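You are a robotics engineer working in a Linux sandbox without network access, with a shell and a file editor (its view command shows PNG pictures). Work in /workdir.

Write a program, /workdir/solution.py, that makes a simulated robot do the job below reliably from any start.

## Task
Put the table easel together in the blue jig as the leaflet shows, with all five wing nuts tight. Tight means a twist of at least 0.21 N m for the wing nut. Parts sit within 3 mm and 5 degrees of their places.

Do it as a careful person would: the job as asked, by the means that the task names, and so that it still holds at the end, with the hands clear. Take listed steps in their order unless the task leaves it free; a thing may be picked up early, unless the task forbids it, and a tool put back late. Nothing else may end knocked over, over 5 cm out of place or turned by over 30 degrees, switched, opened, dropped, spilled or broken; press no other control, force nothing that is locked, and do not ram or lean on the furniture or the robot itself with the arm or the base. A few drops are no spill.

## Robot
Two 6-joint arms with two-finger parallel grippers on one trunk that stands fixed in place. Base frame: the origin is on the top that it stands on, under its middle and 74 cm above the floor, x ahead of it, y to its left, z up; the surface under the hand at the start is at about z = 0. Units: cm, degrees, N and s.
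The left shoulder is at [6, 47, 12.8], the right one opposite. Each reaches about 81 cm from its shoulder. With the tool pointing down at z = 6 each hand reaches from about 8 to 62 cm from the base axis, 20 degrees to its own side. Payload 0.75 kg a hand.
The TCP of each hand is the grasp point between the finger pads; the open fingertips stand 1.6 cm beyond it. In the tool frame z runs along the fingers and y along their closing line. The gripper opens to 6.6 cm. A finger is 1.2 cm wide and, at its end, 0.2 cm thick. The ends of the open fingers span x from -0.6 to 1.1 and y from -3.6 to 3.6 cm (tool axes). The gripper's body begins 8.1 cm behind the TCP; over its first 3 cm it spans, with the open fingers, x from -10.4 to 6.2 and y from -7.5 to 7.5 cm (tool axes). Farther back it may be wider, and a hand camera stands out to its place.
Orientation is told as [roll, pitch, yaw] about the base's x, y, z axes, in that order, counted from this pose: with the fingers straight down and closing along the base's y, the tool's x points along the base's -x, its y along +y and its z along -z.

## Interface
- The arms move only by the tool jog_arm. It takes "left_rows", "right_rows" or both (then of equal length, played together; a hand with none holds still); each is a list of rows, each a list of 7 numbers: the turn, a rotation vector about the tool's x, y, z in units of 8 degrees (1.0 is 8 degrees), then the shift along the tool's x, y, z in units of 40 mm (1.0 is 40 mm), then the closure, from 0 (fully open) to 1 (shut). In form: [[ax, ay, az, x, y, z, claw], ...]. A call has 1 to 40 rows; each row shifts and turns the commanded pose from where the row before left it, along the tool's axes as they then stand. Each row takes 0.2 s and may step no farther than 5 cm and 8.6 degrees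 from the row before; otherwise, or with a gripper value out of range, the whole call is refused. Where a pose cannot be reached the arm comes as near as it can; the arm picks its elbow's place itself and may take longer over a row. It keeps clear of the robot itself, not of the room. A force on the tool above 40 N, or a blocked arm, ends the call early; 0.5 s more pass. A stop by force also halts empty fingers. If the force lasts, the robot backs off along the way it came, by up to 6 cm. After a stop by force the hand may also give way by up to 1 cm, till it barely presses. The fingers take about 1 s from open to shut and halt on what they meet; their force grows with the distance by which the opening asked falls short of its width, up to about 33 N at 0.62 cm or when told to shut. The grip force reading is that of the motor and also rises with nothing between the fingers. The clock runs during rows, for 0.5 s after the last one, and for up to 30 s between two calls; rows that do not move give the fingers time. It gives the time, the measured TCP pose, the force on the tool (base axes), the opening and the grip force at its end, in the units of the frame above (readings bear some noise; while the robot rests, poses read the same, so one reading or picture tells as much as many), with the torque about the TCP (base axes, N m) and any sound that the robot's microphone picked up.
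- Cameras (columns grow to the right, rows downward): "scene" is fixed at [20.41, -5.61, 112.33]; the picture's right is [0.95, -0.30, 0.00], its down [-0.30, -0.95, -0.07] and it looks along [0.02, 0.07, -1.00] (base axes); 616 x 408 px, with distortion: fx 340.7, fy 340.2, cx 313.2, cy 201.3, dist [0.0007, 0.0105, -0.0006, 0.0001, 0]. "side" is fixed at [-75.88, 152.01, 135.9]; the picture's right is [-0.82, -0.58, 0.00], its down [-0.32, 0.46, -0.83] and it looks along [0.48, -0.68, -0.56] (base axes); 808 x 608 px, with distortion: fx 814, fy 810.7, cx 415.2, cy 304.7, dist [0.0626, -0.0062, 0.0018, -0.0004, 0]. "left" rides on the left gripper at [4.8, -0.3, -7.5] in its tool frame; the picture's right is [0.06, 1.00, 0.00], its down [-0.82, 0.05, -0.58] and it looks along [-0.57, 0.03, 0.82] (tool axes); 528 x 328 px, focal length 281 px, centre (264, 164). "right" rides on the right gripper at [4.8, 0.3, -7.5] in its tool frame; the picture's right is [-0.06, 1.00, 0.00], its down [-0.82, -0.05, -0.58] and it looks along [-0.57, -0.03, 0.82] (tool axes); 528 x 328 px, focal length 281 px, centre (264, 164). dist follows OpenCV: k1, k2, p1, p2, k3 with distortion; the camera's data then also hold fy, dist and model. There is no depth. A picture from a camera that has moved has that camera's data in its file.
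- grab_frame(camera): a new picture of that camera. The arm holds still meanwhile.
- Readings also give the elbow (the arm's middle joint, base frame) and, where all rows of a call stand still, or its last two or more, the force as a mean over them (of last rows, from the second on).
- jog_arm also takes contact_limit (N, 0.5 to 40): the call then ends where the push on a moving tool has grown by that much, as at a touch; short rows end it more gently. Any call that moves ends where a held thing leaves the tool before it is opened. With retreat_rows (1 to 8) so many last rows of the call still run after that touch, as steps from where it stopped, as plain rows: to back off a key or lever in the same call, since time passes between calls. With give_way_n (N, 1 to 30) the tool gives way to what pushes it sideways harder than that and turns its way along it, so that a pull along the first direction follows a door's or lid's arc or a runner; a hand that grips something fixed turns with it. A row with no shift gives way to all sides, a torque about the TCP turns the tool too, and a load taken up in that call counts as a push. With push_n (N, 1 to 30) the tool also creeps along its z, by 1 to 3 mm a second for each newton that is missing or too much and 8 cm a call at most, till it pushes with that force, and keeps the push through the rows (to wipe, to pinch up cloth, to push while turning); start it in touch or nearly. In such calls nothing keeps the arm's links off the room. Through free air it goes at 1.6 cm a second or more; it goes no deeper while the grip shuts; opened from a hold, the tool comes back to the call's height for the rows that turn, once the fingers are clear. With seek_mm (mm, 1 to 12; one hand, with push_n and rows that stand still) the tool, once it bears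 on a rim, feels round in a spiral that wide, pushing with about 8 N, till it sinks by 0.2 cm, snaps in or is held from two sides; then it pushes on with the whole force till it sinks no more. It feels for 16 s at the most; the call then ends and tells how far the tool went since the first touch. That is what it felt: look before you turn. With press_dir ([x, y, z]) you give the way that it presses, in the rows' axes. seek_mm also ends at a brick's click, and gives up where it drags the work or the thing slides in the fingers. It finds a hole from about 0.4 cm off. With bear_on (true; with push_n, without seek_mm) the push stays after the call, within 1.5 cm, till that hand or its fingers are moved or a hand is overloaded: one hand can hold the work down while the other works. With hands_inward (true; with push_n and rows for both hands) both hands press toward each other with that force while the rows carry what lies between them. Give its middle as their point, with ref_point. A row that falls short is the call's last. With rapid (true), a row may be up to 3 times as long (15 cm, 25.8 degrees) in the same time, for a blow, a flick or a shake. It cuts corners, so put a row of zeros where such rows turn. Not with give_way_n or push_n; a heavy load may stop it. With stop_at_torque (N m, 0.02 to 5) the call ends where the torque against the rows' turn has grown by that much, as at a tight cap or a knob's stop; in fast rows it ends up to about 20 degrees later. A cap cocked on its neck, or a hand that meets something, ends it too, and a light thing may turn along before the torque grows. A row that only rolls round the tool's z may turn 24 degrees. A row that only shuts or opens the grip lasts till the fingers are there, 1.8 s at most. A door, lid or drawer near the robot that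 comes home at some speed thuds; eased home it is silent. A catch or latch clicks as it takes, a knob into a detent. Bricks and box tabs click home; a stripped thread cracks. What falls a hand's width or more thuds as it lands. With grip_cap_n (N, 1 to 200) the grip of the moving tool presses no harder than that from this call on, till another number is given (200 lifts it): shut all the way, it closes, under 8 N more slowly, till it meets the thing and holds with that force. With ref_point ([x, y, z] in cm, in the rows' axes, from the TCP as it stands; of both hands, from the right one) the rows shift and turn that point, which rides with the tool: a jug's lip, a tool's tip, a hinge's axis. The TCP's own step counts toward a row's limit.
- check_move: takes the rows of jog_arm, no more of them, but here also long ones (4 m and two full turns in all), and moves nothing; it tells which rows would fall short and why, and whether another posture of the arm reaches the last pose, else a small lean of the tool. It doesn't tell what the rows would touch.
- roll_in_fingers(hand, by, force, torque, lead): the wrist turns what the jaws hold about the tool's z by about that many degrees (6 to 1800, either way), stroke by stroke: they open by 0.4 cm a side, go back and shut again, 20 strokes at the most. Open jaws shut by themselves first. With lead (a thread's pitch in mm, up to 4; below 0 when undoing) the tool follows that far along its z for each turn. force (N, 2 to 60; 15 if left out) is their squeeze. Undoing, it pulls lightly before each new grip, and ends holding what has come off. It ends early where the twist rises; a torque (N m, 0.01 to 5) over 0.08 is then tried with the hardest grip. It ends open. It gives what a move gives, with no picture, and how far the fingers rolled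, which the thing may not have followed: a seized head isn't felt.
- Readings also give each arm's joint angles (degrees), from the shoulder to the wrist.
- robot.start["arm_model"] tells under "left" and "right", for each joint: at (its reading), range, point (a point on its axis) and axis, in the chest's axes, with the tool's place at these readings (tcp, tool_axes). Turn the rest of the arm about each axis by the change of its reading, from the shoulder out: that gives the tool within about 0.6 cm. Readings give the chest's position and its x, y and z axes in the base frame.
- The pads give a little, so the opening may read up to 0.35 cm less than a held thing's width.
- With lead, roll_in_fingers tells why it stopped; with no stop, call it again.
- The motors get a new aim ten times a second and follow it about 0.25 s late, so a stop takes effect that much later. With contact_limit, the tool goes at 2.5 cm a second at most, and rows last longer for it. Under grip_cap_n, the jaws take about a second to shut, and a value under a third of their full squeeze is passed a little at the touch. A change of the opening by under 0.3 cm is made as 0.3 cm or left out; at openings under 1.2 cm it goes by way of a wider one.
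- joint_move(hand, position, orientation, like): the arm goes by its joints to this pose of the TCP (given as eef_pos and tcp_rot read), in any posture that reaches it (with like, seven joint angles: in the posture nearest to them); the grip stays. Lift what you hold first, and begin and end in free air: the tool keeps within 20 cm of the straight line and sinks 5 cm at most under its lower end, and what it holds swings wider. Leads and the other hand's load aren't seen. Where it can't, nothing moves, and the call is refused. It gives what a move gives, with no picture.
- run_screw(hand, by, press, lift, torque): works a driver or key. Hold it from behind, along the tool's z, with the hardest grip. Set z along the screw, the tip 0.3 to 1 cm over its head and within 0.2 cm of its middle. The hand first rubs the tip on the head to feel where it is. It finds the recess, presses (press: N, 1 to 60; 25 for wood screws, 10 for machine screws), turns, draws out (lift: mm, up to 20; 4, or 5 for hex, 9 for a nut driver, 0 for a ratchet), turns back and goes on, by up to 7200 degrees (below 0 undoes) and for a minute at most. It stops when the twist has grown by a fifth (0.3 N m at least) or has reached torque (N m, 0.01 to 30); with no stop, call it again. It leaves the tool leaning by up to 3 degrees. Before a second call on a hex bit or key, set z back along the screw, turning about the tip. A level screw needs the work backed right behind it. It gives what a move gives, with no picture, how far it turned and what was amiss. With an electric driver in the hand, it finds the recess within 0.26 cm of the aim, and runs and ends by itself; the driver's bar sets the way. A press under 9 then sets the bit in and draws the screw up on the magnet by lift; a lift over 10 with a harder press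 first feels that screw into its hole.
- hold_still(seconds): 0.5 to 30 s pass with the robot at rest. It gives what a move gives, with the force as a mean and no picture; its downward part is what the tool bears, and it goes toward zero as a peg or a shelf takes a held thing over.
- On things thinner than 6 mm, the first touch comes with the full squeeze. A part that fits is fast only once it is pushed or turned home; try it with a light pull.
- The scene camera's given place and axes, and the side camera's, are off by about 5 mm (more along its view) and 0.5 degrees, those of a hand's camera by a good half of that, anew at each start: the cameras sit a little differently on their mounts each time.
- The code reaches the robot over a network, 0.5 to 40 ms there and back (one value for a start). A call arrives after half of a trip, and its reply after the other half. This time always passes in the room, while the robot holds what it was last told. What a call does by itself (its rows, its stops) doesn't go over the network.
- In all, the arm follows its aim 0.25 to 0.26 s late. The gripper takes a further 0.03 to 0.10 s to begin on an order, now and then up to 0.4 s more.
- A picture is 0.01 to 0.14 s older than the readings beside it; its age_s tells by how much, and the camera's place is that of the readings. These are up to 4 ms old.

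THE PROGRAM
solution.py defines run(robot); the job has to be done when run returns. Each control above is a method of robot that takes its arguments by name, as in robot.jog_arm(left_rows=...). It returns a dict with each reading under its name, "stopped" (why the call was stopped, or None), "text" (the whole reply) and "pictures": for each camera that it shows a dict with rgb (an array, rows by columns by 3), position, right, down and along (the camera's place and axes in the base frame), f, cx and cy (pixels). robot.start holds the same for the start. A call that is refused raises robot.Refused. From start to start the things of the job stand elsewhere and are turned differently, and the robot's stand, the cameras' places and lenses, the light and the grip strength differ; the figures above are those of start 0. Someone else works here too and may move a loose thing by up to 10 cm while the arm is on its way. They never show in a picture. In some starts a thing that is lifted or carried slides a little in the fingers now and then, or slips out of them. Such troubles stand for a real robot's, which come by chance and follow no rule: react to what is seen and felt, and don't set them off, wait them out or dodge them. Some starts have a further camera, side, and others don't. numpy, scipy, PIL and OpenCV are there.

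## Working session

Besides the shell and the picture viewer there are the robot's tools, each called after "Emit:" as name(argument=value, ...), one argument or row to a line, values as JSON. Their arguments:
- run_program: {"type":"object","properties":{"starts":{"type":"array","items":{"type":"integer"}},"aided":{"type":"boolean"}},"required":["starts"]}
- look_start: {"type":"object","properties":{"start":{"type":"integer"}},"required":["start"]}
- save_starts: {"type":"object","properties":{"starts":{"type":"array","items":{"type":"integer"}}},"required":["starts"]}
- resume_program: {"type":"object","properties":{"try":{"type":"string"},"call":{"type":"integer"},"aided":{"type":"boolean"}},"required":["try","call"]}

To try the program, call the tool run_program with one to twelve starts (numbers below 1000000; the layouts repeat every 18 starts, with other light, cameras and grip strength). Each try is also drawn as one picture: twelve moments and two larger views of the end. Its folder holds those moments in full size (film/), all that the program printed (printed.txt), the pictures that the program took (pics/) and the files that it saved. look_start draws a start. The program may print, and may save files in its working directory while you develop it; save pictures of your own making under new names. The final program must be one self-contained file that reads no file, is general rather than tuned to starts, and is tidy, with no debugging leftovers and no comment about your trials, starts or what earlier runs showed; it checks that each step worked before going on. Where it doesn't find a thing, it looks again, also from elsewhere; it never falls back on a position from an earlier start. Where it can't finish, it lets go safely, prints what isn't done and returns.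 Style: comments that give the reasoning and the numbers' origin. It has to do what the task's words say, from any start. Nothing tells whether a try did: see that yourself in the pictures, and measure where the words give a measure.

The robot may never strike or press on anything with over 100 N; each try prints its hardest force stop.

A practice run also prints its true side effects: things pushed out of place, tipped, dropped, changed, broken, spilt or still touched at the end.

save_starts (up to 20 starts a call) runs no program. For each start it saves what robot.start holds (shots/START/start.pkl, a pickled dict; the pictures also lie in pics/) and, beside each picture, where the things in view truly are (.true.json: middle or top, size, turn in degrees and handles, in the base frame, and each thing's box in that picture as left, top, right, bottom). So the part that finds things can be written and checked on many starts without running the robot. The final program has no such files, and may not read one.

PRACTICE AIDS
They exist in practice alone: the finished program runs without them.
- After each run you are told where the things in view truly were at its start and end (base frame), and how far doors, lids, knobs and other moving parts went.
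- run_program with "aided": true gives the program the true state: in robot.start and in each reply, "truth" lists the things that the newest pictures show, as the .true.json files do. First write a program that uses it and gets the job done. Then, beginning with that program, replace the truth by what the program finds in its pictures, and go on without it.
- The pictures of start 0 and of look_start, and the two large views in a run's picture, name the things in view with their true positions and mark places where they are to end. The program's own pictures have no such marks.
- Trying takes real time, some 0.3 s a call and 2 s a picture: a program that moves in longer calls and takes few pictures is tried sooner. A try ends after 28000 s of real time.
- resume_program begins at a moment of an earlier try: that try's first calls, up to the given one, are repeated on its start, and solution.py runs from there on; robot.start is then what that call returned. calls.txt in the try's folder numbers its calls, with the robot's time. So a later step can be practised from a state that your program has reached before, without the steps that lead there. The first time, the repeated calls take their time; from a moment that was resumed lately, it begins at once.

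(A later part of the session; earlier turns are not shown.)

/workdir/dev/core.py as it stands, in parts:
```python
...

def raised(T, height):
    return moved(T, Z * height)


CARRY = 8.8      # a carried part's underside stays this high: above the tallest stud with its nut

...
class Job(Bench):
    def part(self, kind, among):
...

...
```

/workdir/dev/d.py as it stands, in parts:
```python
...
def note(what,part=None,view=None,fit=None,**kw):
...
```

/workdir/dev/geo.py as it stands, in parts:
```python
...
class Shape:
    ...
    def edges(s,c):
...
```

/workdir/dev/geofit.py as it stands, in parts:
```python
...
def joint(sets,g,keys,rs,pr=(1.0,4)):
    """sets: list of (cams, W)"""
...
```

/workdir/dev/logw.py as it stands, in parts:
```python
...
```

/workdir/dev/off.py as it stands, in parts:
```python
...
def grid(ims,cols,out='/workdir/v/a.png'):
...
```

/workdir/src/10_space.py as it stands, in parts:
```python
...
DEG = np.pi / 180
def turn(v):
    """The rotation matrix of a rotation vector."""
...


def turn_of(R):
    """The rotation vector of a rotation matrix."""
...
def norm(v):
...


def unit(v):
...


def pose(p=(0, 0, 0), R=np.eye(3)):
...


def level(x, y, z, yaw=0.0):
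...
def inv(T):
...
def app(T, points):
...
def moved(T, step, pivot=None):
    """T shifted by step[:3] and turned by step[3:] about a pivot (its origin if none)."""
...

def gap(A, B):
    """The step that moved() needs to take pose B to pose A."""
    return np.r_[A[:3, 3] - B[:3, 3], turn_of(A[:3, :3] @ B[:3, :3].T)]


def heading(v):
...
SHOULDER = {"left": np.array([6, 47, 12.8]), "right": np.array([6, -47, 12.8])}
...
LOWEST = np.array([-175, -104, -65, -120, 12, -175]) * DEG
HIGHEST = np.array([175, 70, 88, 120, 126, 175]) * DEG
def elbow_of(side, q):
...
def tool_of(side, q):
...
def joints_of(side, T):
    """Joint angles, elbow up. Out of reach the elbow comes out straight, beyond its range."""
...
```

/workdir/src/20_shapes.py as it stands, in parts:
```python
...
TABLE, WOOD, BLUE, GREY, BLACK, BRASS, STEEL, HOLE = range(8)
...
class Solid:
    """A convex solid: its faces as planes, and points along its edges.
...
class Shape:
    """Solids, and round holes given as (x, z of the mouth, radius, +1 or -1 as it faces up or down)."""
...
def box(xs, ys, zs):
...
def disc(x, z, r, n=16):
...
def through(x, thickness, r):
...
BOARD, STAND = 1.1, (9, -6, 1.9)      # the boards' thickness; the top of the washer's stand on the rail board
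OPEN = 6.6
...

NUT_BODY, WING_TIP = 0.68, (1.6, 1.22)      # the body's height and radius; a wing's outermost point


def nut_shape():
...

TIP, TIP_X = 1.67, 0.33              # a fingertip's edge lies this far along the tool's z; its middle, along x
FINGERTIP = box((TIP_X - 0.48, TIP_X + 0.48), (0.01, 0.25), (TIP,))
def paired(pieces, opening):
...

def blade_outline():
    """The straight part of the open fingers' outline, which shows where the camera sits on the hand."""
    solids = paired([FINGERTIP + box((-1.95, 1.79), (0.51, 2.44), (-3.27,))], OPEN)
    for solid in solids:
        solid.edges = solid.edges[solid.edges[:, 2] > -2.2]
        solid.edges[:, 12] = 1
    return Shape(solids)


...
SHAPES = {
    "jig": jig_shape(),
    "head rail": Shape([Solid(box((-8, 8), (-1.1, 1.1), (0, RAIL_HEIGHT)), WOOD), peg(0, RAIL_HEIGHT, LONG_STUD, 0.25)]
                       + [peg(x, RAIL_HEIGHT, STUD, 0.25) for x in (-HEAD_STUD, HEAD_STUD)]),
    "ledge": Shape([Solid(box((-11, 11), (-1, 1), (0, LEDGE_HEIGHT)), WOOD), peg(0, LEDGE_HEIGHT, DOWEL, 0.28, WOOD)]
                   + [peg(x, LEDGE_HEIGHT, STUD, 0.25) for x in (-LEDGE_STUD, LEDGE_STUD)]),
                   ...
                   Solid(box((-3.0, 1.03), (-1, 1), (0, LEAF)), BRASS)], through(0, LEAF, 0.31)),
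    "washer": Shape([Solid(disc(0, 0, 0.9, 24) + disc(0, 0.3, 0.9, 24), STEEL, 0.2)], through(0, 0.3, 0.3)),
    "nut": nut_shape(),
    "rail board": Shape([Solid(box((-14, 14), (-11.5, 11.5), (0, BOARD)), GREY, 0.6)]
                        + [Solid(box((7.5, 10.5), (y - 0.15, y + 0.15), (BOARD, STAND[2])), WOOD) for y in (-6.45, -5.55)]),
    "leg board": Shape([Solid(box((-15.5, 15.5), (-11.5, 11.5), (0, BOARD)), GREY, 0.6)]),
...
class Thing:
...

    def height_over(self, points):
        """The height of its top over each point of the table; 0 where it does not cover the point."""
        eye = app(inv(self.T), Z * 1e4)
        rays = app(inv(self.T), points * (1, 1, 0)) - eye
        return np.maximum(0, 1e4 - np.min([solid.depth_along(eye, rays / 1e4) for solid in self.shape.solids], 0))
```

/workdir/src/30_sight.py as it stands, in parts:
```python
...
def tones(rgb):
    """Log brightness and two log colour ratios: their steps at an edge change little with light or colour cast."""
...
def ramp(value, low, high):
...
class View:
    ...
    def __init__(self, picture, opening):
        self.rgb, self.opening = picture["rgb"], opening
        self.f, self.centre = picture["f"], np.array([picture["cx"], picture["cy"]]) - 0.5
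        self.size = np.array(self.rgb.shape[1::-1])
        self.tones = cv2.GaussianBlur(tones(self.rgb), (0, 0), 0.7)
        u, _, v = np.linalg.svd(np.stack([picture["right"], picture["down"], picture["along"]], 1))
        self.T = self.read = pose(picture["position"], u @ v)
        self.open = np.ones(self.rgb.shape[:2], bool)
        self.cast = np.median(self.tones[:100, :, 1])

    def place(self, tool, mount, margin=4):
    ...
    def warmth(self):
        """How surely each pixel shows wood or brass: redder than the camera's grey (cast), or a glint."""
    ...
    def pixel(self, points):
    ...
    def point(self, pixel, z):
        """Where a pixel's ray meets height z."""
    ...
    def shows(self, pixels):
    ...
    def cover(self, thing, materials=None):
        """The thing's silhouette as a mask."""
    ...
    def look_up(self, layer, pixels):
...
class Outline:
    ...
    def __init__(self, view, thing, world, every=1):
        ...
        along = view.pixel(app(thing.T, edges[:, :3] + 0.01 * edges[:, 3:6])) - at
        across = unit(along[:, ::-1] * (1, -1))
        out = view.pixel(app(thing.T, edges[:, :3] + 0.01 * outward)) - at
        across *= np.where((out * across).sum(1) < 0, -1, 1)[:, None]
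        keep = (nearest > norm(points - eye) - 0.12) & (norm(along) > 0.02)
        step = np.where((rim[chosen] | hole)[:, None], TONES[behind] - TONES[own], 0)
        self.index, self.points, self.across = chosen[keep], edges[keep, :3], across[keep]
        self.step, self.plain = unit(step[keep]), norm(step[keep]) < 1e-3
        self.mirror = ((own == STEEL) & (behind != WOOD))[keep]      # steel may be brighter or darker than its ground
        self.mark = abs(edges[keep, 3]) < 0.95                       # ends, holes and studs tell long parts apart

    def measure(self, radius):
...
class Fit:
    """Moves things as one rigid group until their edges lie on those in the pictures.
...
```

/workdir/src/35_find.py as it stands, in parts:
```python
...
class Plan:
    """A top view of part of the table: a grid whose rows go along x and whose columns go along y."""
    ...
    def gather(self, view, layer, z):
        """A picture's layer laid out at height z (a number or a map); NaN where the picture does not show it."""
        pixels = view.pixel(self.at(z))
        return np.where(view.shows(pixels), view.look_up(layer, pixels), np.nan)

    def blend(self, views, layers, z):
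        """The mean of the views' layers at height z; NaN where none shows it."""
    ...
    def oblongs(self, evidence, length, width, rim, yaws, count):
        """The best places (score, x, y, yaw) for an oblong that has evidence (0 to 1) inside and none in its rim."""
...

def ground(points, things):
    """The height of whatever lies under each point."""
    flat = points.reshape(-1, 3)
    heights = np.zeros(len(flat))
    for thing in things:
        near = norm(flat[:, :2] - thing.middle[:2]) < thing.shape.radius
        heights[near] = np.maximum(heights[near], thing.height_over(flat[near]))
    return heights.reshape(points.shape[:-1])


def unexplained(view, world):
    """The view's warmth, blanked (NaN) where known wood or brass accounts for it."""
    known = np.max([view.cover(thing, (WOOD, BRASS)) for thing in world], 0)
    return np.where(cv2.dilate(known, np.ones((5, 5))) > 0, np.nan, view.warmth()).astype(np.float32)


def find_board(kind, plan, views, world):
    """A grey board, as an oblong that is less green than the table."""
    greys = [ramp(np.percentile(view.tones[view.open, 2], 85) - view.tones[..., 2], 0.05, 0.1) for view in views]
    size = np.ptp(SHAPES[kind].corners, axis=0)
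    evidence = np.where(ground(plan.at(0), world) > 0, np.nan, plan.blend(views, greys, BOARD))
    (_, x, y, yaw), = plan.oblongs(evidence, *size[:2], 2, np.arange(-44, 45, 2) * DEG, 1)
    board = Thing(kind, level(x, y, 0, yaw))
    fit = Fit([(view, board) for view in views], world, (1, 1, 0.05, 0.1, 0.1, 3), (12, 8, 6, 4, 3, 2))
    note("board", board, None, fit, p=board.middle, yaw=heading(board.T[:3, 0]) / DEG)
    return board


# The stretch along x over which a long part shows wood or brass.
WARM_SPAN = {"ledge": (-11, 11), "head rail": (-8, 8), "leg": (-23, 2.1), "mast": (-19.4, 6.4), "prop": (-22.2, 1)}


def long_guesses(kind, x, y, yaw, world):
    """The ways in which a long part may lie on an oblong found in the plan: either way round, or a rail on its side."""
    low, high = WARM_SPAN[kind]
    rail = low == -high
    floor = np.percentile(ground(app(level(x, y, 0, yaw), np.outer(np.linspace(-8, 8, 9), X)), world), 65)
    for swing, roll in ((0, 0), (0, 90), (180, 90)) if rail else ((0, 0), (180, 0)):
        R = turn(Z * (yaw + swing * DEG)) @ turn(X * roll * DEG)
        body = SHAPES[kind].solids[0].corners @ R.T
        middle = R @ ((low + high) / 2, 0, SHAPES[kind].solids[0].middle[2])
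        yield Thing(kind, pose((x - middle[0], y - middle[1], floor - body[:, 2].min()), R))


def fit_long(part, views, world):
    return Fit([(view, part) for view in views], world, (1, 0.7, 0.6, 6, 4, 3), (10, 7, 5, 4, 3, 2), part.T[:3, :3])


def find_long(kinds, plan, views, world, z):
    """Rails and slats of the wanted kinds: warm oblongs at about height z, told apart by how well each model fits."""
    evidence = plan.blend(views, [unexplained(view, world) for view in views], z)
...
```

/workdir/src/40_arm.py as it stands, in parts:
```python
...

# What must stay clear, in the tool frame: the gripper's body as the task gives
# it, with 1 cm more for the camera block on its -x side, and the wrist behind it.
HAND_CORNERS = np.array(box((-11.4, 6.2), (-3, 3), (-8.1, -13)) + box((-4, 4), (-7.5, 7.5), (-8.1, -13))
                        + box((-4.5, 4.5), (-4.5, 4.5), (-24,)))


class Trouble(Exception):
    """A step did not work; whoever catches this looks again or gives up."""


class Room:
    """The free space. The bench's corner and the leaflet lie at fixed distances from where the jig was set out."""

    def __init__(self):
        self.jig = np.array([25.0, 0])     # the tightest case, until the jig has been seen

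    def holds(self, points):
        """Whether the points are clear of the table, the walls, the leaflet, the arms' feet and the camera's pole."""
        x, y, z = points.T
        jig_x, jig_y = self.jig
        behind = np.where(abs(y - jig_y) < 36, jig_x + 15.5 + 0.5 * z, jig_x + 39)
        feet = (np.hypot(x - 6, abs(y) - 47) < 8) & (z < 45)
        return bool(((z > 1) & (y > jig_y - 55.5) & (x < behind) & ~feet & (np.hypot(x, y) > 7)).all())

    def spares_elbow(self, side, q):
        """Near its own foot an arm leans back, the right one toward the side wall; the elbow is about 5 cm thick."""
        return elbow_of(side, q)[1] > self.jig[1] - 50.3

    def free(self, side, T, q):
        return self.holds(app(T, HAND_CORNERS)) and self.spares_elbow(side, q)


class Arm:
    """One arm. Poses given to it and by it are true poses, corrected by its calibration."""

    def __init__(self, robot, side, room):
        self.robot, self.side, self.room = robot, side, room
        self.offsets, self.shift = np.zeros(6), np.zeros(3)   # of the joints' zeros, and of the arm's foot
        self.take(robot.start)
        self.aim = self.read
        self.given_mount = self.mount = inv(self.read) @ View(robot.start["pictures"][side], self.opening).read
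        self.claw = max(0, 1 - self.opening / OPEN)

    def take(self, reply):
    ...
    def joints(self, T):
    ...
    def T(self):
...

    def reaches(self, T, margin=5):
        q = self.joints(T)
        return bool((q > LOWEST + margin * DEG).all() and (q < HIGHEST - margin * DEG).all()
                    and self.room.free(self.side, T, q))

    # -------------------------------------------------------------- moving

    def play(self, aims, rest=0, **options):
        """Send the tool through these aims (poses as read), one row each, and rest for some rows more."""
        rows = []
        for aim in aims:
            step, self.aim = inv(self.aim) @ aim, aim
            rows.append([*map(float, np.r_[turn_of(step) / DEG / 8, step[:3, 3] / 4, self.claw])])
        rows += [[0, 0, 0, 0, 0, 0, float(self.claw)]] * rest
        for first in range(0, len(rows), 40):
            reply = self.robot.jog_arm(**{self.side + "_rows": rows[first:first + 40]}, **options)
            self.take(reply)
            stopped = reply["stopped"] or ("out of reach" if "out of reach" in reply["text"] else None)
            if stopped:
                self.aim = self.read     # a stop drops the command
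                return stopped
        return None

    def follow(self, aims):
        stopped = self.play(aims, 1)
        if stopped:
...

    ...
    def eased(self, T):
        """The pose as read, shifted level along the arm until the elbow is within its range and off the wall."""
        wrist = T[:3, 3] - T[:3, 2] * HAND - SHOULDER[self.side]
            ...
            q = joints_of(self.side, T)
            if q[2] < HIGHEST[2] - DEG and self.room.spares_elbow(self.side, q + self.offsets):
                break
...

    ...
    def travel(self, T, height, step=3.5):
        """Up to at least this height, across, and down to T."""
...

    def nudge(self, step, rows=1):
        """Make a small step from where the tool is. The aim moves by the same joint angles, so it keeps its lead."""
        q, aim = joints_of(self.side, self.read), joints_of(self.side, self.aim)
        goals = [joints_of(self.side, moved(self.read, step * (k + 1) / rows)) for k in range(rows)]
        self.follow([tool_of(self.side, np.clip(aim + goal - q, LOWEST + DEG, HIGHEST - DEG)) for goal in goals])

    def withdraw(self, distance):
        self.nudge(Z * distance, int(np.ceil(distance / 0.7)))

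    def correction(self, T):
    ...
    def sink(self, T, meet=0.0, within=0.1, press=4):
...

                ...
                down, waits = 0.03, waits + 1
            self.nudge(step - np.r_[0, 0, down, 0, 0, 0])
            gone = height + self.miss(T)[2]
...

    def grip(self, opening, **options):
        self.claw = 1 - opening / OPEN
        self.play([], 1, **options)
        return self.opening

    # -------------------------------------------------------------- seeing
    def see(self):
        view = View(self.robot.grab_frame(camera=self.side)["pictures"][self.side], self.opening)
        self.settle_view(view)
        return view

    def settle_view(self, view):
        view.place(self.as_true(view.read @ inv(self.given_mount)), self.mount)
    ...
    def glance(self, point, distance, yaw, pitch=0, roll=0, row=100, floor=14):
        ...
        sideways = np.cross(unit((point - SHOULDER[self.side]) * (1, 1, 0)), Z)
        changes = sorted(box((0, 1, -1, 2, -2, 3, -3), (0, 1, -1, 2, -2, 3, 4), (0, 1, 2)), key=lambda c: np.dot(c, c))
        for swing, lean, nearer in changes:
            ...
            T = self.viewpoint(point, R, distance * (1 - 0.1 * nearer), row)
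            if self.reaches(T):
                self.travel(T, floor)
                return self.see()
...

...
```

View /workdir/v/a.png

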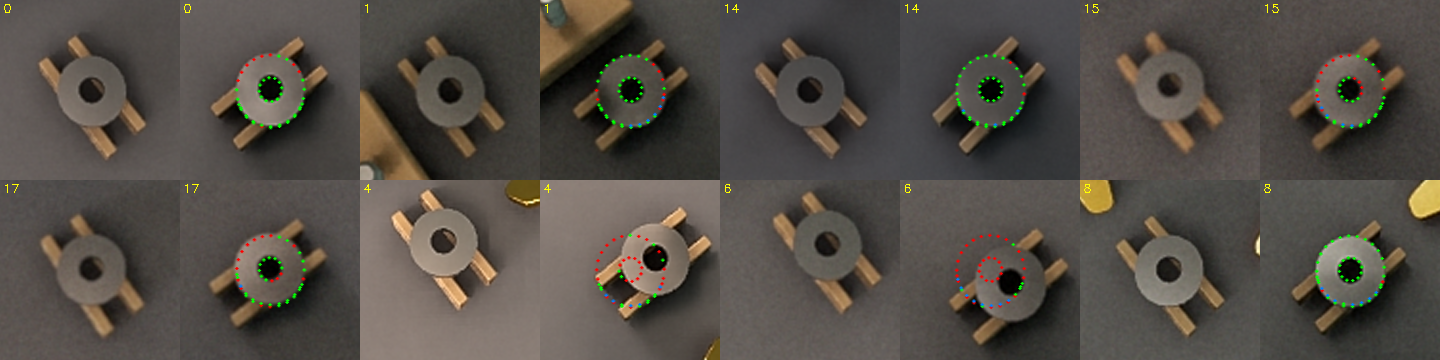

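```bash
cd /workdir && cp -r src dev/src_v1 && python - <<'E'
p='src/20_shapes.py'; s=open(p).read()
# ---- fingers
a=s.index('TIP, TIP_X = 1.67'); b=s.index('def blade_outline')
s=s[:a]+'''# One finger in the tool frame, its y counted from the pad: a tapering blade and a round knuckle.
TIP, TIP_X = 1.67, 0.33              # a fingertip's edge lies this far along the tool's z; its middle, along x
FINGERTIP = box((TIP_X - 0.48, TIP_X + 0.48), (0.01, 0.25), (TIP,))
MID_BLADE = box((-1.95, 1.79), (0.51, 2.44), (-3.27,))
BLADE = FINGERTIP + box((2.04,), (0.6, 3.0), (-4.5,)) + box((-2.95, 1.0), (0.78, 3.6), (-6,))
KNUCKLE = [(x, y, z) for y in (0.65, 2.6) for x, z in
           ((1.9, -3.9), (2.4, -4.3), (2.6, -4.8), (2.6, -5.4), (2.3, -5.8), (1.5, -6.6), (1.0, -4.3), (0, -7))]


def lower_blade():
    """Points all over the lowest 5 cm of a finger, for checking what it would touch."""
    tip, root = np.array(FINGERTIP), np.array(MID_BLADE)
    rings = np.concatenate([tip + share * (root - tip) for share in (0, 0.1, 0.2, 0.35, 0.5, 0.75, 1)])
    rings = rings.reshape(-1, 2, 2, 3)
    return np.vstack([rings[:, 0] + share * (rings[:, 1] - rings[:, 0]) for share in np.linspace(0, 1, 5)]).reshape(-1, 3)


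LOWER_BLADE = lower_blade()


def both_fingers(points, opening):
    points = np.array(points) + Y * opening / 2
    return np.array([points, points * (1, -1, 1)])


def finger_shape(opening):
    return Shape([Solid(corners, BLACK, 5) for piece in (BLADE, KNUCKLE) for corners in both_fingers(piece, opening)])


'''+s[b:]
s=s.replace("solids = paired([FINGERTIP + box((-1.95, 1.79), (0.51, 2.44), (-3.27,))], OPEN)","solids = [Solid(corners, BLACK, 0.15) for corners in both_fingers(FINGERTIP + MID_BLADE, OPEN)]")
s=s.replace('''    "nut": nut_shape(),
''','''    "nut": nut_shape(),
    "lump": Shape([Solid(disc(0, 0, 1.5) + disc(0, 1.6, 1.5), BRASS)]),      # what may be a nut, seen from afar
''')
a=s.index('    def height_over')
s=s[:a].rstrip()+'''


class Relief:
    """The height of whatever lies on each spot of the table."""
    LOW, CELL, CELLS = np.array([-15, -75]), 0.2, np.array([500, 750])

    def __init__(self, things):
        self.maps = {0: np.zeros(self.CELLS, np.float32)}
        solids = [app(thing.T, solid.corners) for thing in things for solid in thing.shape.solids]
        for corners in sorted(solids, key=lambda corners: corners[:, 2].max()):
            cells = (corners[:, :2] - self.LOW)[:, ::-1] / self.CELL * 8
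            cv2.fillConvexPoly(self.maps[0], cv2.convexHull(cells.astype(np.int32)), corners[:, 2].max(), shift=3)

    def under(self, points, reach=0):
        """The greatest height within reach of each point; with a negative reach, the least."""
        if reach not in self.maps:
            around = cv2.getStructuringElement(cv2.MORPH_ELLIPSE, (2 * round(abs(reach) / self.CELL) + 1,) * 2)
            self.maps[reach] = (cv2.dilate if reach > 0 else cv2.erode)(self.maps[0], around)
        cells = np.clip(np.round((points[..., :2] - self.LOW) / self.CELL), 0, self.CELLS - 1).astype(int)
        return self.maps[reach][cells[..., 0], cells[..., 1]]

    def headroom(self, points, reach=0):
        """How far the points could sink before one of them touches."""
        return (points[..., 2] - self.under(points, reach)).min()
'''
s=s.replace('NUT_BODY, WING_TIP = 0.68, (1.6, 1.22)      # the body\'s height and radius; a wing\'s outermost point','NUT_BODY, WING_TIP = 0.68, (1.6, 1.22)      # the body\'s height and radius; a wing\'s outermost point\nWASHER, WASHER_RADIUS = 0.3, 0.9')
s=s.replace('''Shape([Solid(disc(0, 0, 0.9, 24) + disc(0, 0.3, 0.9, 24), STEEL, 0.2)], through(0, 0.3, 0.3))''','''Shape([Solid(disc(0, 0, WASHER_RADIUS, 24) + disc(0, WASHER, WASHER_RADIUS, 24), STEEL, 0.2)],
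                    through(0, WASHER, 0.3))''')
open(p,'w').write(s)

p='src/30_sight.py'; s=open(p).read()
s=s.replace("        self.cast = np.median(self.tones[:100, :, 1])\n","        self.cast = 0.0\n")
s=s.replace("""        self.mirror = ((own == STEEL) & (behind != WOOD))[keep]      # steel may be brighter or darker than its ground
""","""        # Metal may glint or look dull, so it may be brighter or darker than its ground.
        self.mirror = ((own == STEEL) & (behind != WOOD))[keep]
""")
s=s.replace("""        self.mark = abs(edges[keep, 3]) < 0.95                       # ends, holes and studs tell long parts apart
""","""        self.mark = abs(edges[keep, 3]) < 0.95      # ends, holes and studs tell long parts apart
""")
open(p,'w').write(s)

p='src/40_arm.py'; s=open(p).read()
a=s.index('# What must stay clear'); b=s.index('class Arm:')
s=s[:a]+'''# What must stay clear, in the tool frame: the gripper's body as the task gives
# it, with 1 cm more for the camera block on its -x side, and the wrist behind it.
BODY = np.vstack([np.vstack([corners, Solid(corners, BLACK, 1.8).edges[:, :3]])
                  for corners in (box((-11.4, 6.2), (-3, 3), (-8.1, -13)), box((-4, 4), (-7.5, 7.5), (-8.1, -13)),
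                                  box((-4.5, 4.5), (-4.5, 4.5), (-13, -24)))])


def hand_points(opening):
    return np.vstack([BODY, *both_fingers(BLADE, opening)])


class Trouble(Exception):
    """A step did not work; whoever catches this looks again or gives up."""


class Room:
    """The free space. The bench's corner and the leaflet lie at fixed distances from where the jig was set out."""

    def __init__(self, things):
        self.jig = np.array([25.0, 0])     # the tightest case, until the jig has been seen
        self.things, self.charted, self.chart = things, None, None

    @property
    def relief(self):
        state = [thing.T.tobytes() for thing in self.things()]
        if state != self.charted:
            self.charted, self.chart = state, Relief(self.things())
        return self.chart

    def open_at(self, points):
        """Which points are clear of the walls, the slanting leaflet, the arms' feet and the camera's pole."""
        x, y, z = np.moveaxis(points, -1, 0)
        jig_x, jig_y = self.jig
        behind = np.where(abs(y - jig_y) < 32, jig_x + 18.5 + 0.5 * z, jig_x + 39)
        return (y > jig_y - 55.5) & (x < behind) & (np.hypot(x, y) > 7) & (np.hypot(x - 6, abs(y) - 47) > 7.5)

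    def spares_arm(self, side, q, opening, margin=0.0):
        """Whether a posture keeps the elbow off the side wall, and the hand off the arm's own foot.

        Near its foot an arm leans back; its elbow is about 5 cm thick. The robot
        keeps the hand 1.5 cm off the foot, a cone 20 cm wide and 8 cm high."""
        x, y, z = (app(tool_of(side, q), hand_points(opening)) - SHOULDER[side] * (1, 1, 0)).T
        return bool(elbow_of(side, q)[1] > self.jig[1] - 50.6 + margin
                    and (np.hypot(x, y) > np.where(z < 9.5, 11.3 - 0.07 * z, 7.5) + margin).all())

    def free(self, T, opening):
        return bool(self.open_at(app(T, hand_points(opening))).all() and self.relief.headroom(app(T, BODY), 1) > 0.7)


'''+s[b:]
s=s.replace('''        self.claw = max(0, 1 - self.opening / OPEN)
''','''        self.gape = min(self.opening, OPEN)       # the opening that is asked for
        self.cast = None                          # how red this arm's camera shows grey
''')
s=s.replace('''    def reaches(self, T, margin=5):
        q = self.joints(T)
        return bool((q > LOWEST + margin * DEG).all() and (q < HIGHEST - margin * DEG).all()
                    and self.room.free(self.side, T, q))
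''','''    def reaches(self, T, opening, margin=5):
        q = self.joints(T)
        return bool((q > LOWEST + margin * DEG).all() and (q < HIGHEST - margin * DEG).all()
                    and self.room.free(T, opening) and self.room.spares_arm(self.side, q, opening, 0.2))
''')
a=s.index('    def play('); b=s.index('    def follow(')
s=s[:a]+'''    def rows(self, aims):
        """Rows that take the tool through these aims, which are poses as read."""
        rows = []
        for aim in aims:
            step, self.aim = inv(self.aim) @ aim, aim
            rows.append([*map(float, np.r_[turn_of(step) / DEG / 8, step[:3, 3] / 4, 1 - self.gape / OPEN])])
        return rows

    def play(self, rows, **options):
        """Gives why the arm stopped early, or None."""
        for first in range(0, len(rows), 40):
            try:
                reply = self.robot.jog_arm(**{self.side + "_rows": rows[first:first + 40]}, **options)
            except self.robot.Refused as refusal:
                raise Trouble(f"the {self.side} arm refused a move: {refusal}")
            self.take(reply)
            stopped = reply["stopped"] or ("out of reach" if "out of reach" in reply["text"] else None)
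            if stopped:
                self.aim = self.read     # a stop drops the command
                return stopped
        return None

    def gripping(self, opening):
        """A row that only works the fingers."""
        self.gape = opening
        return [[0, 0, 0, 0, 0, 0, float(1 - opening / OPEN)]]

    def rolling(self, angle, per_row=23 * DEG):
        """Rows that only roll the wrist, to this angle of its joint."""
        by = angle - joints_of(self.side, self.aim)[5]
        count = int(abs(by) / per_row) + 1
        self.aim = self.aim @ pose(R=turn(Z * by))
        return [[0, 0, float(by / count / DEG / 8), 0, 0, 0, float(1 - self.gape / OPEN)]] * count

'''+s[b:]
s=s.replace("stopped = self.play(aims, 1)","stopped = self.play(self.rows(aims) + self.gripping(self.gape))")
s=s.replace('''until the elbow is within its range and off the wall."""''','''until the arm can take it."""''')
s=s.replace("if q[2] < HIGHEST[2] - DEG and self.room.spares_elbow(self.side, q + self.offsets):","if q[2] < HIGHEST[2] - DEG and self.room.spares_arm(self.side, q, max(self.gape, self.opening)):")
s=s.replace('''    def nudge(self, step, rows=1):
        """Make a small step from where the tool is. The aim moves by the same joint angles, so it keeps its lead."""
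        q, aim = joints_of(self.side, self.read), joints_of(self.side, self.aim)
        goals = [joints_of(self.side, moved(self.read, step * (k + 1) / rows)) for k in range(rows)]
        self.follow([tool_of(self.side, np.clip(aim + goal - q, LOWEST + DEG, HIGHEST - DEG)) for goal in goals])

    def withdraw(self, distance):
        self.nudge(Z * distance, int(np.ceil(distance / 0.7)))
''','''    def nudged(self, step):
        """The aim for a small step from where the tool is. It moves by the same joint angles, so it keeps its lead."""
        change = joints_of(self.side, moved(self.read, step)) - joints_of(self.side, self.read)
        return tool_of(self.side, np.clip(joints_of(self.side, self.aim) + change, LOWEST + DEG, HIGHEST - DEG))

    def withdraw(self, distance):
        heights = np.linspace(0, distance, int(distance / 0.7) + 2)[1:]
        self.follow([self.eased(self.nudged(Z * height)) for height in heights])
''')
s=s.replace("self.nudge(step - np.r_[0, 0, down, 0, 0, 0])","self.follow([self.nudged(step - np.r_[0, 0, down, 0, 0, 0])])")
s=s.replace('''    def grip(self, opening, **options):
        self.claw = 1 - opening / OPEN
        self.play([], 1, **options)
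        return self.opening
''','''    def grip(self, opening):
        self.play(self.gripping(opening))
''')
s=s.replace('''        self.settle_view(view)
        return view

    def settle_view''','''        view.cast = self.cast
        self.settle_view(view)
        return view

    def settle_view''')
s=s.replace('''            if self.reaches(T):
                self.travel(T, floor)''','''            tips = app(T, both_fingers(BLADE, self.gape))
            if self.reaches(T, self.gape) and self.room.relief.headroom(tips, 2) > 1.5:
                self.travel(T, floor)''')
s=s.replace("(0, 1, -1, 2, -2, 3, 4), (0, 1, 2))","(0, 1, -1, 2, -2, 3, -3, 4, -4), (0, 1, 2, -1, -2))")
open(p,'w').write(s)

p='src/35_find.py'; s=open(p).read()
s=s[:s.index('\n\n\ndef ground(')]
s=s.replace('''        return np.where(view.shows(pixels), view.look_up(layer, pixels), np.nan)''','''        values = view.look_up(layer, pixels)
        values[~view.shows(pixels)] = np.nan
        return values''')
s+='''

def unexplained(view, world):
    """The view's warmth, blanked (NaN) where known wood or brass accounts for it."""
    known = np.max([view.cover(thing, (WOOD, BRASS)) for thing in world], 0)
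    return np.where(cv2.dilate(known, np.ones((5, 5))) > 0, np.nan, view.warmth()).astype(np.float32)


def find_board(kind, plan, views, world):
    """A grey board, as an oblong that is less green than the table; None if there is none."""
    greys = [ramp(np.percentile(view.tones[view.open, 2], 85) - view.tones[..., 2], 0.05, 0.1) for view in views]
    size = np.ptp(SHAPES[kind].corners, axis=0)
    evidence = np.where(Relief(world).under(plan.grid) > 0, np.nan, plan.blend(views, greys, BOARD))
    (share, x, y, yaw), = plan.oblongs(evidence, *size[:2], 2, np.arange(-44, 45, 2) * DEG, 1)
    board = Thing(kind, level(x, y, 0, yaw))
    fit = Fit([(view, board) for view in views], world, (1, 1, 0.05, 0.1, 0.1, 3), (12, 8, 6, 4, 3, 2))
    note("board", board, None, fit, share=share, p=board.middle, yaw=heading(board.T[:3, 0]) / DEG)
    return board if fit.score > 0.2 else None


# The stretch along x over which a long part shows wood or brass.
WARM_SPAN = {"ledge": (-11, 11), "head rail": (-8, 8), "leg": (-23, 2.1), "mast": (-19.4, 6.4), "prop": (-22.2, 1)}


def find_oblongs(kinds, plan, views, world, heights):
    """Warm oblongs as long as parts of these kinds, best first: (share of the evidence, level pose of the middle)."""
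    layers = [unexplained(view, world) for view in views]
    places = []
    for z in heights:
        evidence = plan.blend(views, layers, z)
        for length in {round(np.ptp(WARM_SPAN[kind])) for kind in kinds}:
            places += [(share, level(x, y, z, yaw))
                       for share, x, y, yaw in plan.oblongs(evidence, length, 2.3, 1, np.arange(0, 180, 2) * DEG, 3)]
    return sorted(places, key=lambda place: -place[0])


def long_guesses(kind, place, relief):
    """The ways in which a long part may lie on an oblong: either way round, or a rail on its side; level or aslant."""
    low, high = WARM_SPAN[kind]
    along = np.linspace(-1, 1, 21) * (high - low) / 2
    ground = relief.under(app(place, np.outer(along, X)), 0.6)
    # It comes to rest at the slope that lets its middle sink lowest; two slopes are tried where they differ little.
    slopes = np.arange(-20, 21) * DEG
    middles = (ground - np.outer(slopes, along)).max(1)
    resting = slopes[middles < middles.min() + 0.1]
    for slope in {resting[abs(resting).argmin()], resting[abs(resting).argmax()]}:
        base = raised(place, (ground - slope * along).max() - place[2, 3]) @ pose(R=turn(Y * -slope))
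        for swing, roll in ((0, 0), (0, 90), (180, 90)) if low == -high else ((0, 0), (180, 0)):
            R = turn(Z * swing * DEG) @ turn(X * roll * DEG)
            body = SHAPES[kind].solids[0]
            middle = R @ ((low + high) / 2, 0, body.middle[2])
            yield Thing(kind, base @ pose((-middle[0], -middle[1], -(body.corners @ R.T)[:, 2].min()), R))


def rate_long(part, views, world):
    """Fit a rail or slat, and rate from 0 to 1 how well both its sides and its telling marks were found."""
    fit = Fit([(view, part) for view in views], world, (1, 0.7, 0.6, 6, 4, 3), (16, 12, 8, 6, 4, 3, 2, 2), part.T[:3, :3])
    return (fit.score + fit.marks) / 2


def find_lumps(plan, views, world):
    """Small warm patches that no known thing explains, plainest first: wing nuts, for all one can tell from afar."""
    floor = Relief(world).under(plan.grid)
    evidence = plan.blend(views, [unexplained(view, world) for view in views], floor + 0.5)
    smooth = cv2.GaussianBlur(np.nan_to_num(evidence).astype(np.float32), (0, 0), 0.7 / plan.cell)
    surround = cv2.GaussianBlur(smooth, (0, 0), 2 / plan.cell)
    # A nut by itself stands out by 0.45 to 0.6, and warms its surroundings by less than 0.27.
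    peak = np.where(surround < 0.27, smooth - surround, 0)
    lumps = []
    while peak.max() > 0.22:
        cell = np.unravel_index(peak.argmax(), peak.shape)
        lumps.append(Thing("lump", level(*plan.grid[cell], floor[cell])))
        note("lump", peak=float(peak[cell]), p=lumps[-1].middle)
        peak[norm(plan.grid - plan.grid[cell]) < 2.3] = 0
    return lumps


def nut_turns(tilts, spins, step):
    """Turns of a wing nut: its axis at these tilts, toward every step round; and these spins about that axis."""
    return np.array([turn(Z * yaw) @ turn(X * tilt * DEG) @ turn(Z * spin * DEG) for tilt in tilts for spin in spins
                     for yaw in np.linspace(0, 2 * np.pi, 1 + round(360 / step * np.sin(tilt * DEG)), endpoint=False)])


# On level ground a nut stands upright, or lies on its wings and rim with its axis at 115 degrees.
RESTING_TURNS = np.vstack([nut_turns([0], range(0, 180, 10), 10), nut_turns([115], [0], 10)])
ALL_TURNS = nut_turns(range(15, 181, 15), range(0, 180, 15), 15)


class Window:
    """A view's warmth round a point, resampled square to the line of sight: +1 for warm, -1 for not, 0 for unknown."""
    CELL, HALF, PLAY = 0.08, 24, 18

    def __init__(self, view, point, world):
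        ray = unit(point - view.T[:3, 3])
        across = unit(np.cross(view.T[:3, 1], ray))
        self.axes = np.array([across, np.cross(ray, across)])
        span = np.arange(-self.HALF - self.PLAY, self.HALF + self.PLAY + 1) * self.CELL
        pixels = view.pixel(point + np.dstack(np.meshgrid(span, span)) @ self.axes)
        self.signed = np.nan_to_num(2 * view.look_up(unexplained(view, world), pixels) - 1) * view.shows(pixels)

    def match(self, shape, R):
        """The area (cm2) by which the shape's silhouette is more warm than not at its best shift, and that shift."""
        mask = np.zeros((2 * self.HALF + 1,) * 2, np.float32)
        for solid in shape.solids:
            outline = ((solid.corners - shape.middle) @ (self.axes @ R).T / self.CELL + self.HALF) * 8
            cv2.fillConvexPoly(mask, cv2.convexHull(outline.astype(np.int32)), 1, shift=3)
        _, best, _, at = cv2.minMaxLoc(cv2.matchTemplate(self.signed, mask, cv2.TM_CCORR))
        return best * self.CELL ** 2, (np.array(at) - self.PLAY) * self.CELL


def same_turn(A, B):
    """Whether two turns of a nut differ by under 25 degrees, its two wings being alike."""
    M = A.T @ B
    return abs(M[0, 0] + M[1, 1]) + M[2, 2] > 1 + 2 * np.cos(25 * DEG)


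def find_nut(point, views, world):
    """The wing nut near a point, or None: the turns whose silhouettes match best in close views, refined on the edges."""
    shape, relief = SHAPES["nut"], Relief(world)
    windows = [Window(view, point, world) for view in views]
    axes = np.vstack([window.axes for window in windows])
    rated = []
    for turns, slack in ((RESTING_TURNS, 0.5), (ALL_TURNS, 10)):
        tried = []
        for R in sorted(turns, key=lambda R: -sum(window.match(shape, R)[0] for window in windows))[:50]:
            if len(tried) == 3 or any(same_turn(R, other) for other in tried):
                continue
            tried.append(R)
            shifts = np.concatenate([window.match(shape, R)[1] for window in windows])
            shift = np.linalg.solve(axes.T @ axes + 0.003 * np.eye(3), axes.T @ shifts)
            nut = Thing("nut", pose(point + shift - R @ shape.middle, R))
            # The views disagree by a millimetre or two; each is moved to agree with the rest.
            agreeing = [copy(view) for view in views]
            for view, window, rest in zip(agreeing, windows, (axes @ shift - shifts).reshape(-1, 2)):
                view.T = moved(view.T, rest @ window.axes)
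            fit = Fit([(view, nut) for view in agreeing], world, (0.2, 0.2, 0.2, slack, slack, 10), (6, 4, 3, 3, 2, 2))
            area = np.mean([window.match(shape, nut.T[:3, :3])[0] for window in windows])
            # It must rest on something; edges beneath it are known to about 4 mm.
            lift = np.clip(0, -relief.headroom(nut.corners, -0.4), -relief.headroom(nut.corners, 0.4))
            nut.T = raised(nut.T, lift)
            # A silhouette covers 2 to 4 cm2. Of two poses that fit alike, the resting one is the likelier.
            rated.append((fit.score + area / 2 + 0.08 * (slack < 1), fit.score, norm(axes @ shift - shifts), nut))
            note("pose", None, None, fit, area=area, lift=lift, rest=rated[-1][2], tilt=np.arccos(nut.T[2, 2]) / DEG, roll=np.arcsin(nut.T[2, 0]) / DEG)
    rating, score, disagreement, nut = max(rated, key=lambda entry: entry[0])
    return nut if rating > 1 and score > 0.3 and disagreement < 0.6 else None


def find_rings(view, point, reach, count):
    """The pixels where the view best shows a washer's two rims, within reach of a point at the same height."""
    plan = Plan(point[:2] - reach - 1, point[:2] + reach + 1, 0.08)
    top = plan.gather(view, view.tones, point[2])
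    slope_x, slope_y = np.nan_to_num(np.gradient(top, axis=(0, 1)))
    rims = np.zeros((2,) + top.shape[:2])
    for angle in np.arange(12) * 15 * DEG:
        c, s = np.cos(angle), np.sin(angle)
        # A rim has steps across it and none along it; a strong step counts no more than a clear one.
        across, along = (np.minimum(norm(slope), 0.012) for slope in (c * slope_x + s * slope_y, c * slope_y - s * slope_x))
        for rim, radius in zip(rims, (WASHER_RADIUS, 0.3)):
            for sign in (1, -1):
                rim += np.roll(across - along, np.round(np.array([c, s]) * sign * radius / plan.cell).astype(int), (0, 1))
    score = cv2.GaussianBlur(rims[0] + np.minimum(*rims), (0, 0), 0.7)
    pixels = []
    for _ in range(count):
        cell = np.unravel_index(score.argmax(), score.shape)
        pixels.append(view.pixel(np.r_[plan.grid[cell], point[2]]))
        note("ring", score=score[cell] / 24 / 0.012, p=plan.grid[cell])
        score[norm(plan.grid - plan.grid[cell]) < 1.5] = -1
    return pixels
'''
open(p,'w').write(s)
p='src/10_space.py'; s=open(p).read()
s=s.replace('''def gap(A, B):''','''def raised(T, height):
    return moved(T, Z * height)


def gap(A, B):''')
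open(p,'w').write(s)
E
grep -n "^def ground\|^def find_jig" -A3 src/35_find.py | head; sed -n 38,56p src/35_find.py
```

```text
50:def find_jig(view):
51-    """The jig, as the blue plate with the wooden riser, in a view that may still be some degrees off."""
52-    plan = Plan((0, -35), (62, 28), 0.4)
53-    blue = plan.gather(view, ramp(-view.tones[..., 1], -0.03, 0.08), PLATE)
            scores.append(cv2.filter2D(signed, -1, kernel.astype(np.float32), borderType=cv2.BORDER_CONSTANT))
        best, which = np.max(scores, 0), np.argmax(scores, 0)
        places = []
        for _ in range(count):
            cell = np.unravel_index(best.argmax(), best.shape)
            yaw = yaws[which[cell]]
            places.append((best[cell], *self.grid[cell], yaw))
            along, across = np.moveaxis(abs((self.grid - self.grid[cell]) @ turn(Z * yaw)[:2, :2]), -1, 0)
            best[(along < length / 2) & (across < width * 0.75)] = -1
        return places


def find_jig(view):
    """The jig, as the blue plate with the wooden riser, in a view that may still be some degrees off."""
    plan = Plan((0, -35), (62, 28), 0.4)
    blue = plan.gather(view, ramp(-view.tones[..., 1], -0.03, 0.08), PLATE)
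    (_, x, y, yaw), = plan.oblongs(blue, 30, 27, 2.5, np.arange(-44, 45, 2) * DEG, 1)
    return Thing("jig", level(x, y, 0, yaw))
```

```bash
cd /workdir && ls && ls src dev && wc -l src/* && cat dev/build.py && cat src/00* src/10*
```

```text
dev
pics
runs
shots
solution.py
src
start0
v
dev:
G.pkl
G2.pkl
arm0.py
base0.py
build.py
cal.pkl
cams4.pkl
cams5.pkl
collect.py
core.py
crop.py
d.py
dry.py
e1.py
e2.py
e3.py
e4.py
e5.py
e6.py
fing.pkl
fit.py
geo.py
geofit.py
id.py
id2.py
id3.py
kin.py
logw.py
mont.py
off.py
par.py
plot.py
rl.py
src_v1
sv.py
t1.py
t10.py
t11.py
t12.py
t13.py
t14.py
t15.py
t2.py
t3.py
t3b.py
t4.py
t5.py
t6.py
t7.py
t8.py
t9.py
truth7.pkl
vw.py

src:
10_space.py
20_shapes.py
30_sight.py
35_find.py
40_arm.py
50_job.py
  113 src/10_space.py
  225 src/20_shapes.py
  174 src/30_sight.py
  223 src/35_find.py
  288 src/40_arm.py
  310 src/50_job.py
 1333 total
import sys,glob
parts=sorted(glob.glob('/workdir/src/*.py'))
src=''.join(open(f).read() for f in parts)
open('/workdir/dev/core.py','w').write(src)
if len(sys.argv)>1 and sys.argv[1]!='core':
    if sys.argv[1]!='final':
        src+='\n'+open('/workdir/dev/logw.py').read().replace('class Logged','import pickle\nclass Logged')
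        for x in sys.argv[1:]: src+='\n'+open(f'/workdir/dev/{x}.py').read()
    open('/workdir/solution.py','w').write(src)
    compile(src,'solution.py','exec')
from copy import copy

import cv2
import numpy as np
from scipy.optimize import least_squares
from scipy.spatial import ConvexHull

# ------------------------------------------------------------------ poses
# A pose is a 4 x 4 matrix; lengths are in cm, angles in radians.

X, Y, Z = np.eye(3)
DEG = np.pi / 180


def turn(v):
    """The rotation matrix of a rotation vector."""
    return cv2.Rodrigues(np.asarray(v, float))[0]


def turn_of(R):
    """The rotation vector of a rotation matrix."""
    v = np.array([R[2, 1] - R[1, 2], R[0, 2] - R[2, 0], R[1, 0] - R[0, 1]]) / 2
    cos = (np.trace(R[:3, :3]) - 1) / 2
    if cos < -0.9:
        return cv2.Rodrigues(np.ascontiguousarray(R[:3, :3]))[0].ravel()
    return v / np.sinc(np.arctan2(norm(v), cos) / np.pi)


def norm(v):
    return np.linalg.norm(v, axis=-1)


def unit(v):
    return v / (norm(v)[..., None] + 1e-12)


def pose(p=(0, 0, 0), R=np.eye(3)):
    T = np.eye(4)
    T[:3, :3], T[:3, 3] = R, p
    return T


def level(x, y, z, yaw=0.0):
    return pose((x, y, z), turn(Z * yaw))


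def inv(T):
    return pose(-T[:3, :3].T @ T[:3, 3], T[:3, :3].T)


def app(T, points):
    return np.asarray(points) @ T[:3, :3].T + T[:3, 3]


def moved(T, step, pivot=None):
    """T shifted by step[:3] and turned by step[3:] about a pivot (its origin if none)."""
    pivot = T[:3, 3] if pivot is None else pivot
    R = turn(step[3:]) if len(step) > 3 else np.eye(3)
    return pose(R @ (T[:3, 3] - pivot) + pivot + step[:3], R @ T[:3, :3])


def raised(T, height):
    return moved(T, Z * height)


def gap(A, B):
    """The step that moved() needs to take pose B to pose A."""
    return np.r_[A[:3, 3] - B[:3, 3], turn_of(A[:3, :3] @ B[:3, :3].T)]


def heading(v):
    return np.arctan2(v[1], v[0])


# ------------------------------------------------------------------ kinematics
# Link lengths and joint ranges are those of robot.start["arm_model"]. Joint
# angles are counted alike on both arms here, the elbow's from square.

DOWN = np.diag([-1.0, 1.0, -1.0])        # the tool's axes at roll, pitch, yaw = 0
FLANGE = turn(Y * -90 * DEG) @ DOWN
SHOULDER = {"left": np.array([6, 47, 12.8]), "right": np.array([6, -47, 12.8])}
UPPER_ARM, FOREARM, HAND = np.array([6.0, 0, 30]), 30.0, 19.975
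LOWEST = np.array([-175, -104, -65, -120, 12, -175]) * DEG
HIGHEST = np.array([175, 70, 88, 120, 126, 175]) * DEG


def elbow_of(side, q):
    return SHOULDER[side] + turn(Z * q[0]) @ turn(Y * q[1]) @ UPPER_ARM


def tool_of(side, q):
    fore = turn(Z * q[0]) @ turn(Y * (q[1] + q[2]))
    hand = fore @ turn(X * q[3]) @ turn(Y * q[4]) @ turn(X * q[5])
    return pose(elbow_of(side, q) + fore[:, 0] * FOREARM + hand[:, 0] * HAND, hand @ FLANGE)


def joints_of(side, T):
    """Joint angles, elbow up. Out of reach the elbow comes out straight, beyond its range."""
    hand = T[:3, :3] @ FLANGE.T
    wrist = T[:3, 3] - hand[:, 0] * HAND - SHOULDER[side]
    upper = norm(UPPER_ARM)
    bend = np.arccos(np.clip((wrist @ wrist - upper ** 2 - FOREARM ** 2) / (2 * upper * FOREARM), -1, 1))
    rise = np.arctan2(wrist[2], norm(wrist[:2])) + np.arctan2(FOREARM * np.sin(bend), upper + FOREARM * np.cos(bend))
    shoulder = np.arctan2(UPPER_ARM[2], UPPER_ARM[0]) - rise
    M = (turn(Z * heading(wrist)) @ turn(Y * (bend - rise))).T @ hand
    return np.array([heading(wrist), shoulder, bend - rise - shoulder, np.arctan2(M[1, 0], -M[2, 0]),
                     np.arccos(np.clip(M[0, 0], -1, 1)), np.arctan2(M[0, 1], M[0, 2])])


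def hanging(yaw, lean=(0, 0, 0)):
    """Tool axes with the fingers down and the camera looking toward yaw, then leant by a rotation vector."""
    return turn(lean) @ turn(Z * yaw) @ DOWN
cat: 'src/00*': No such file or directory
```

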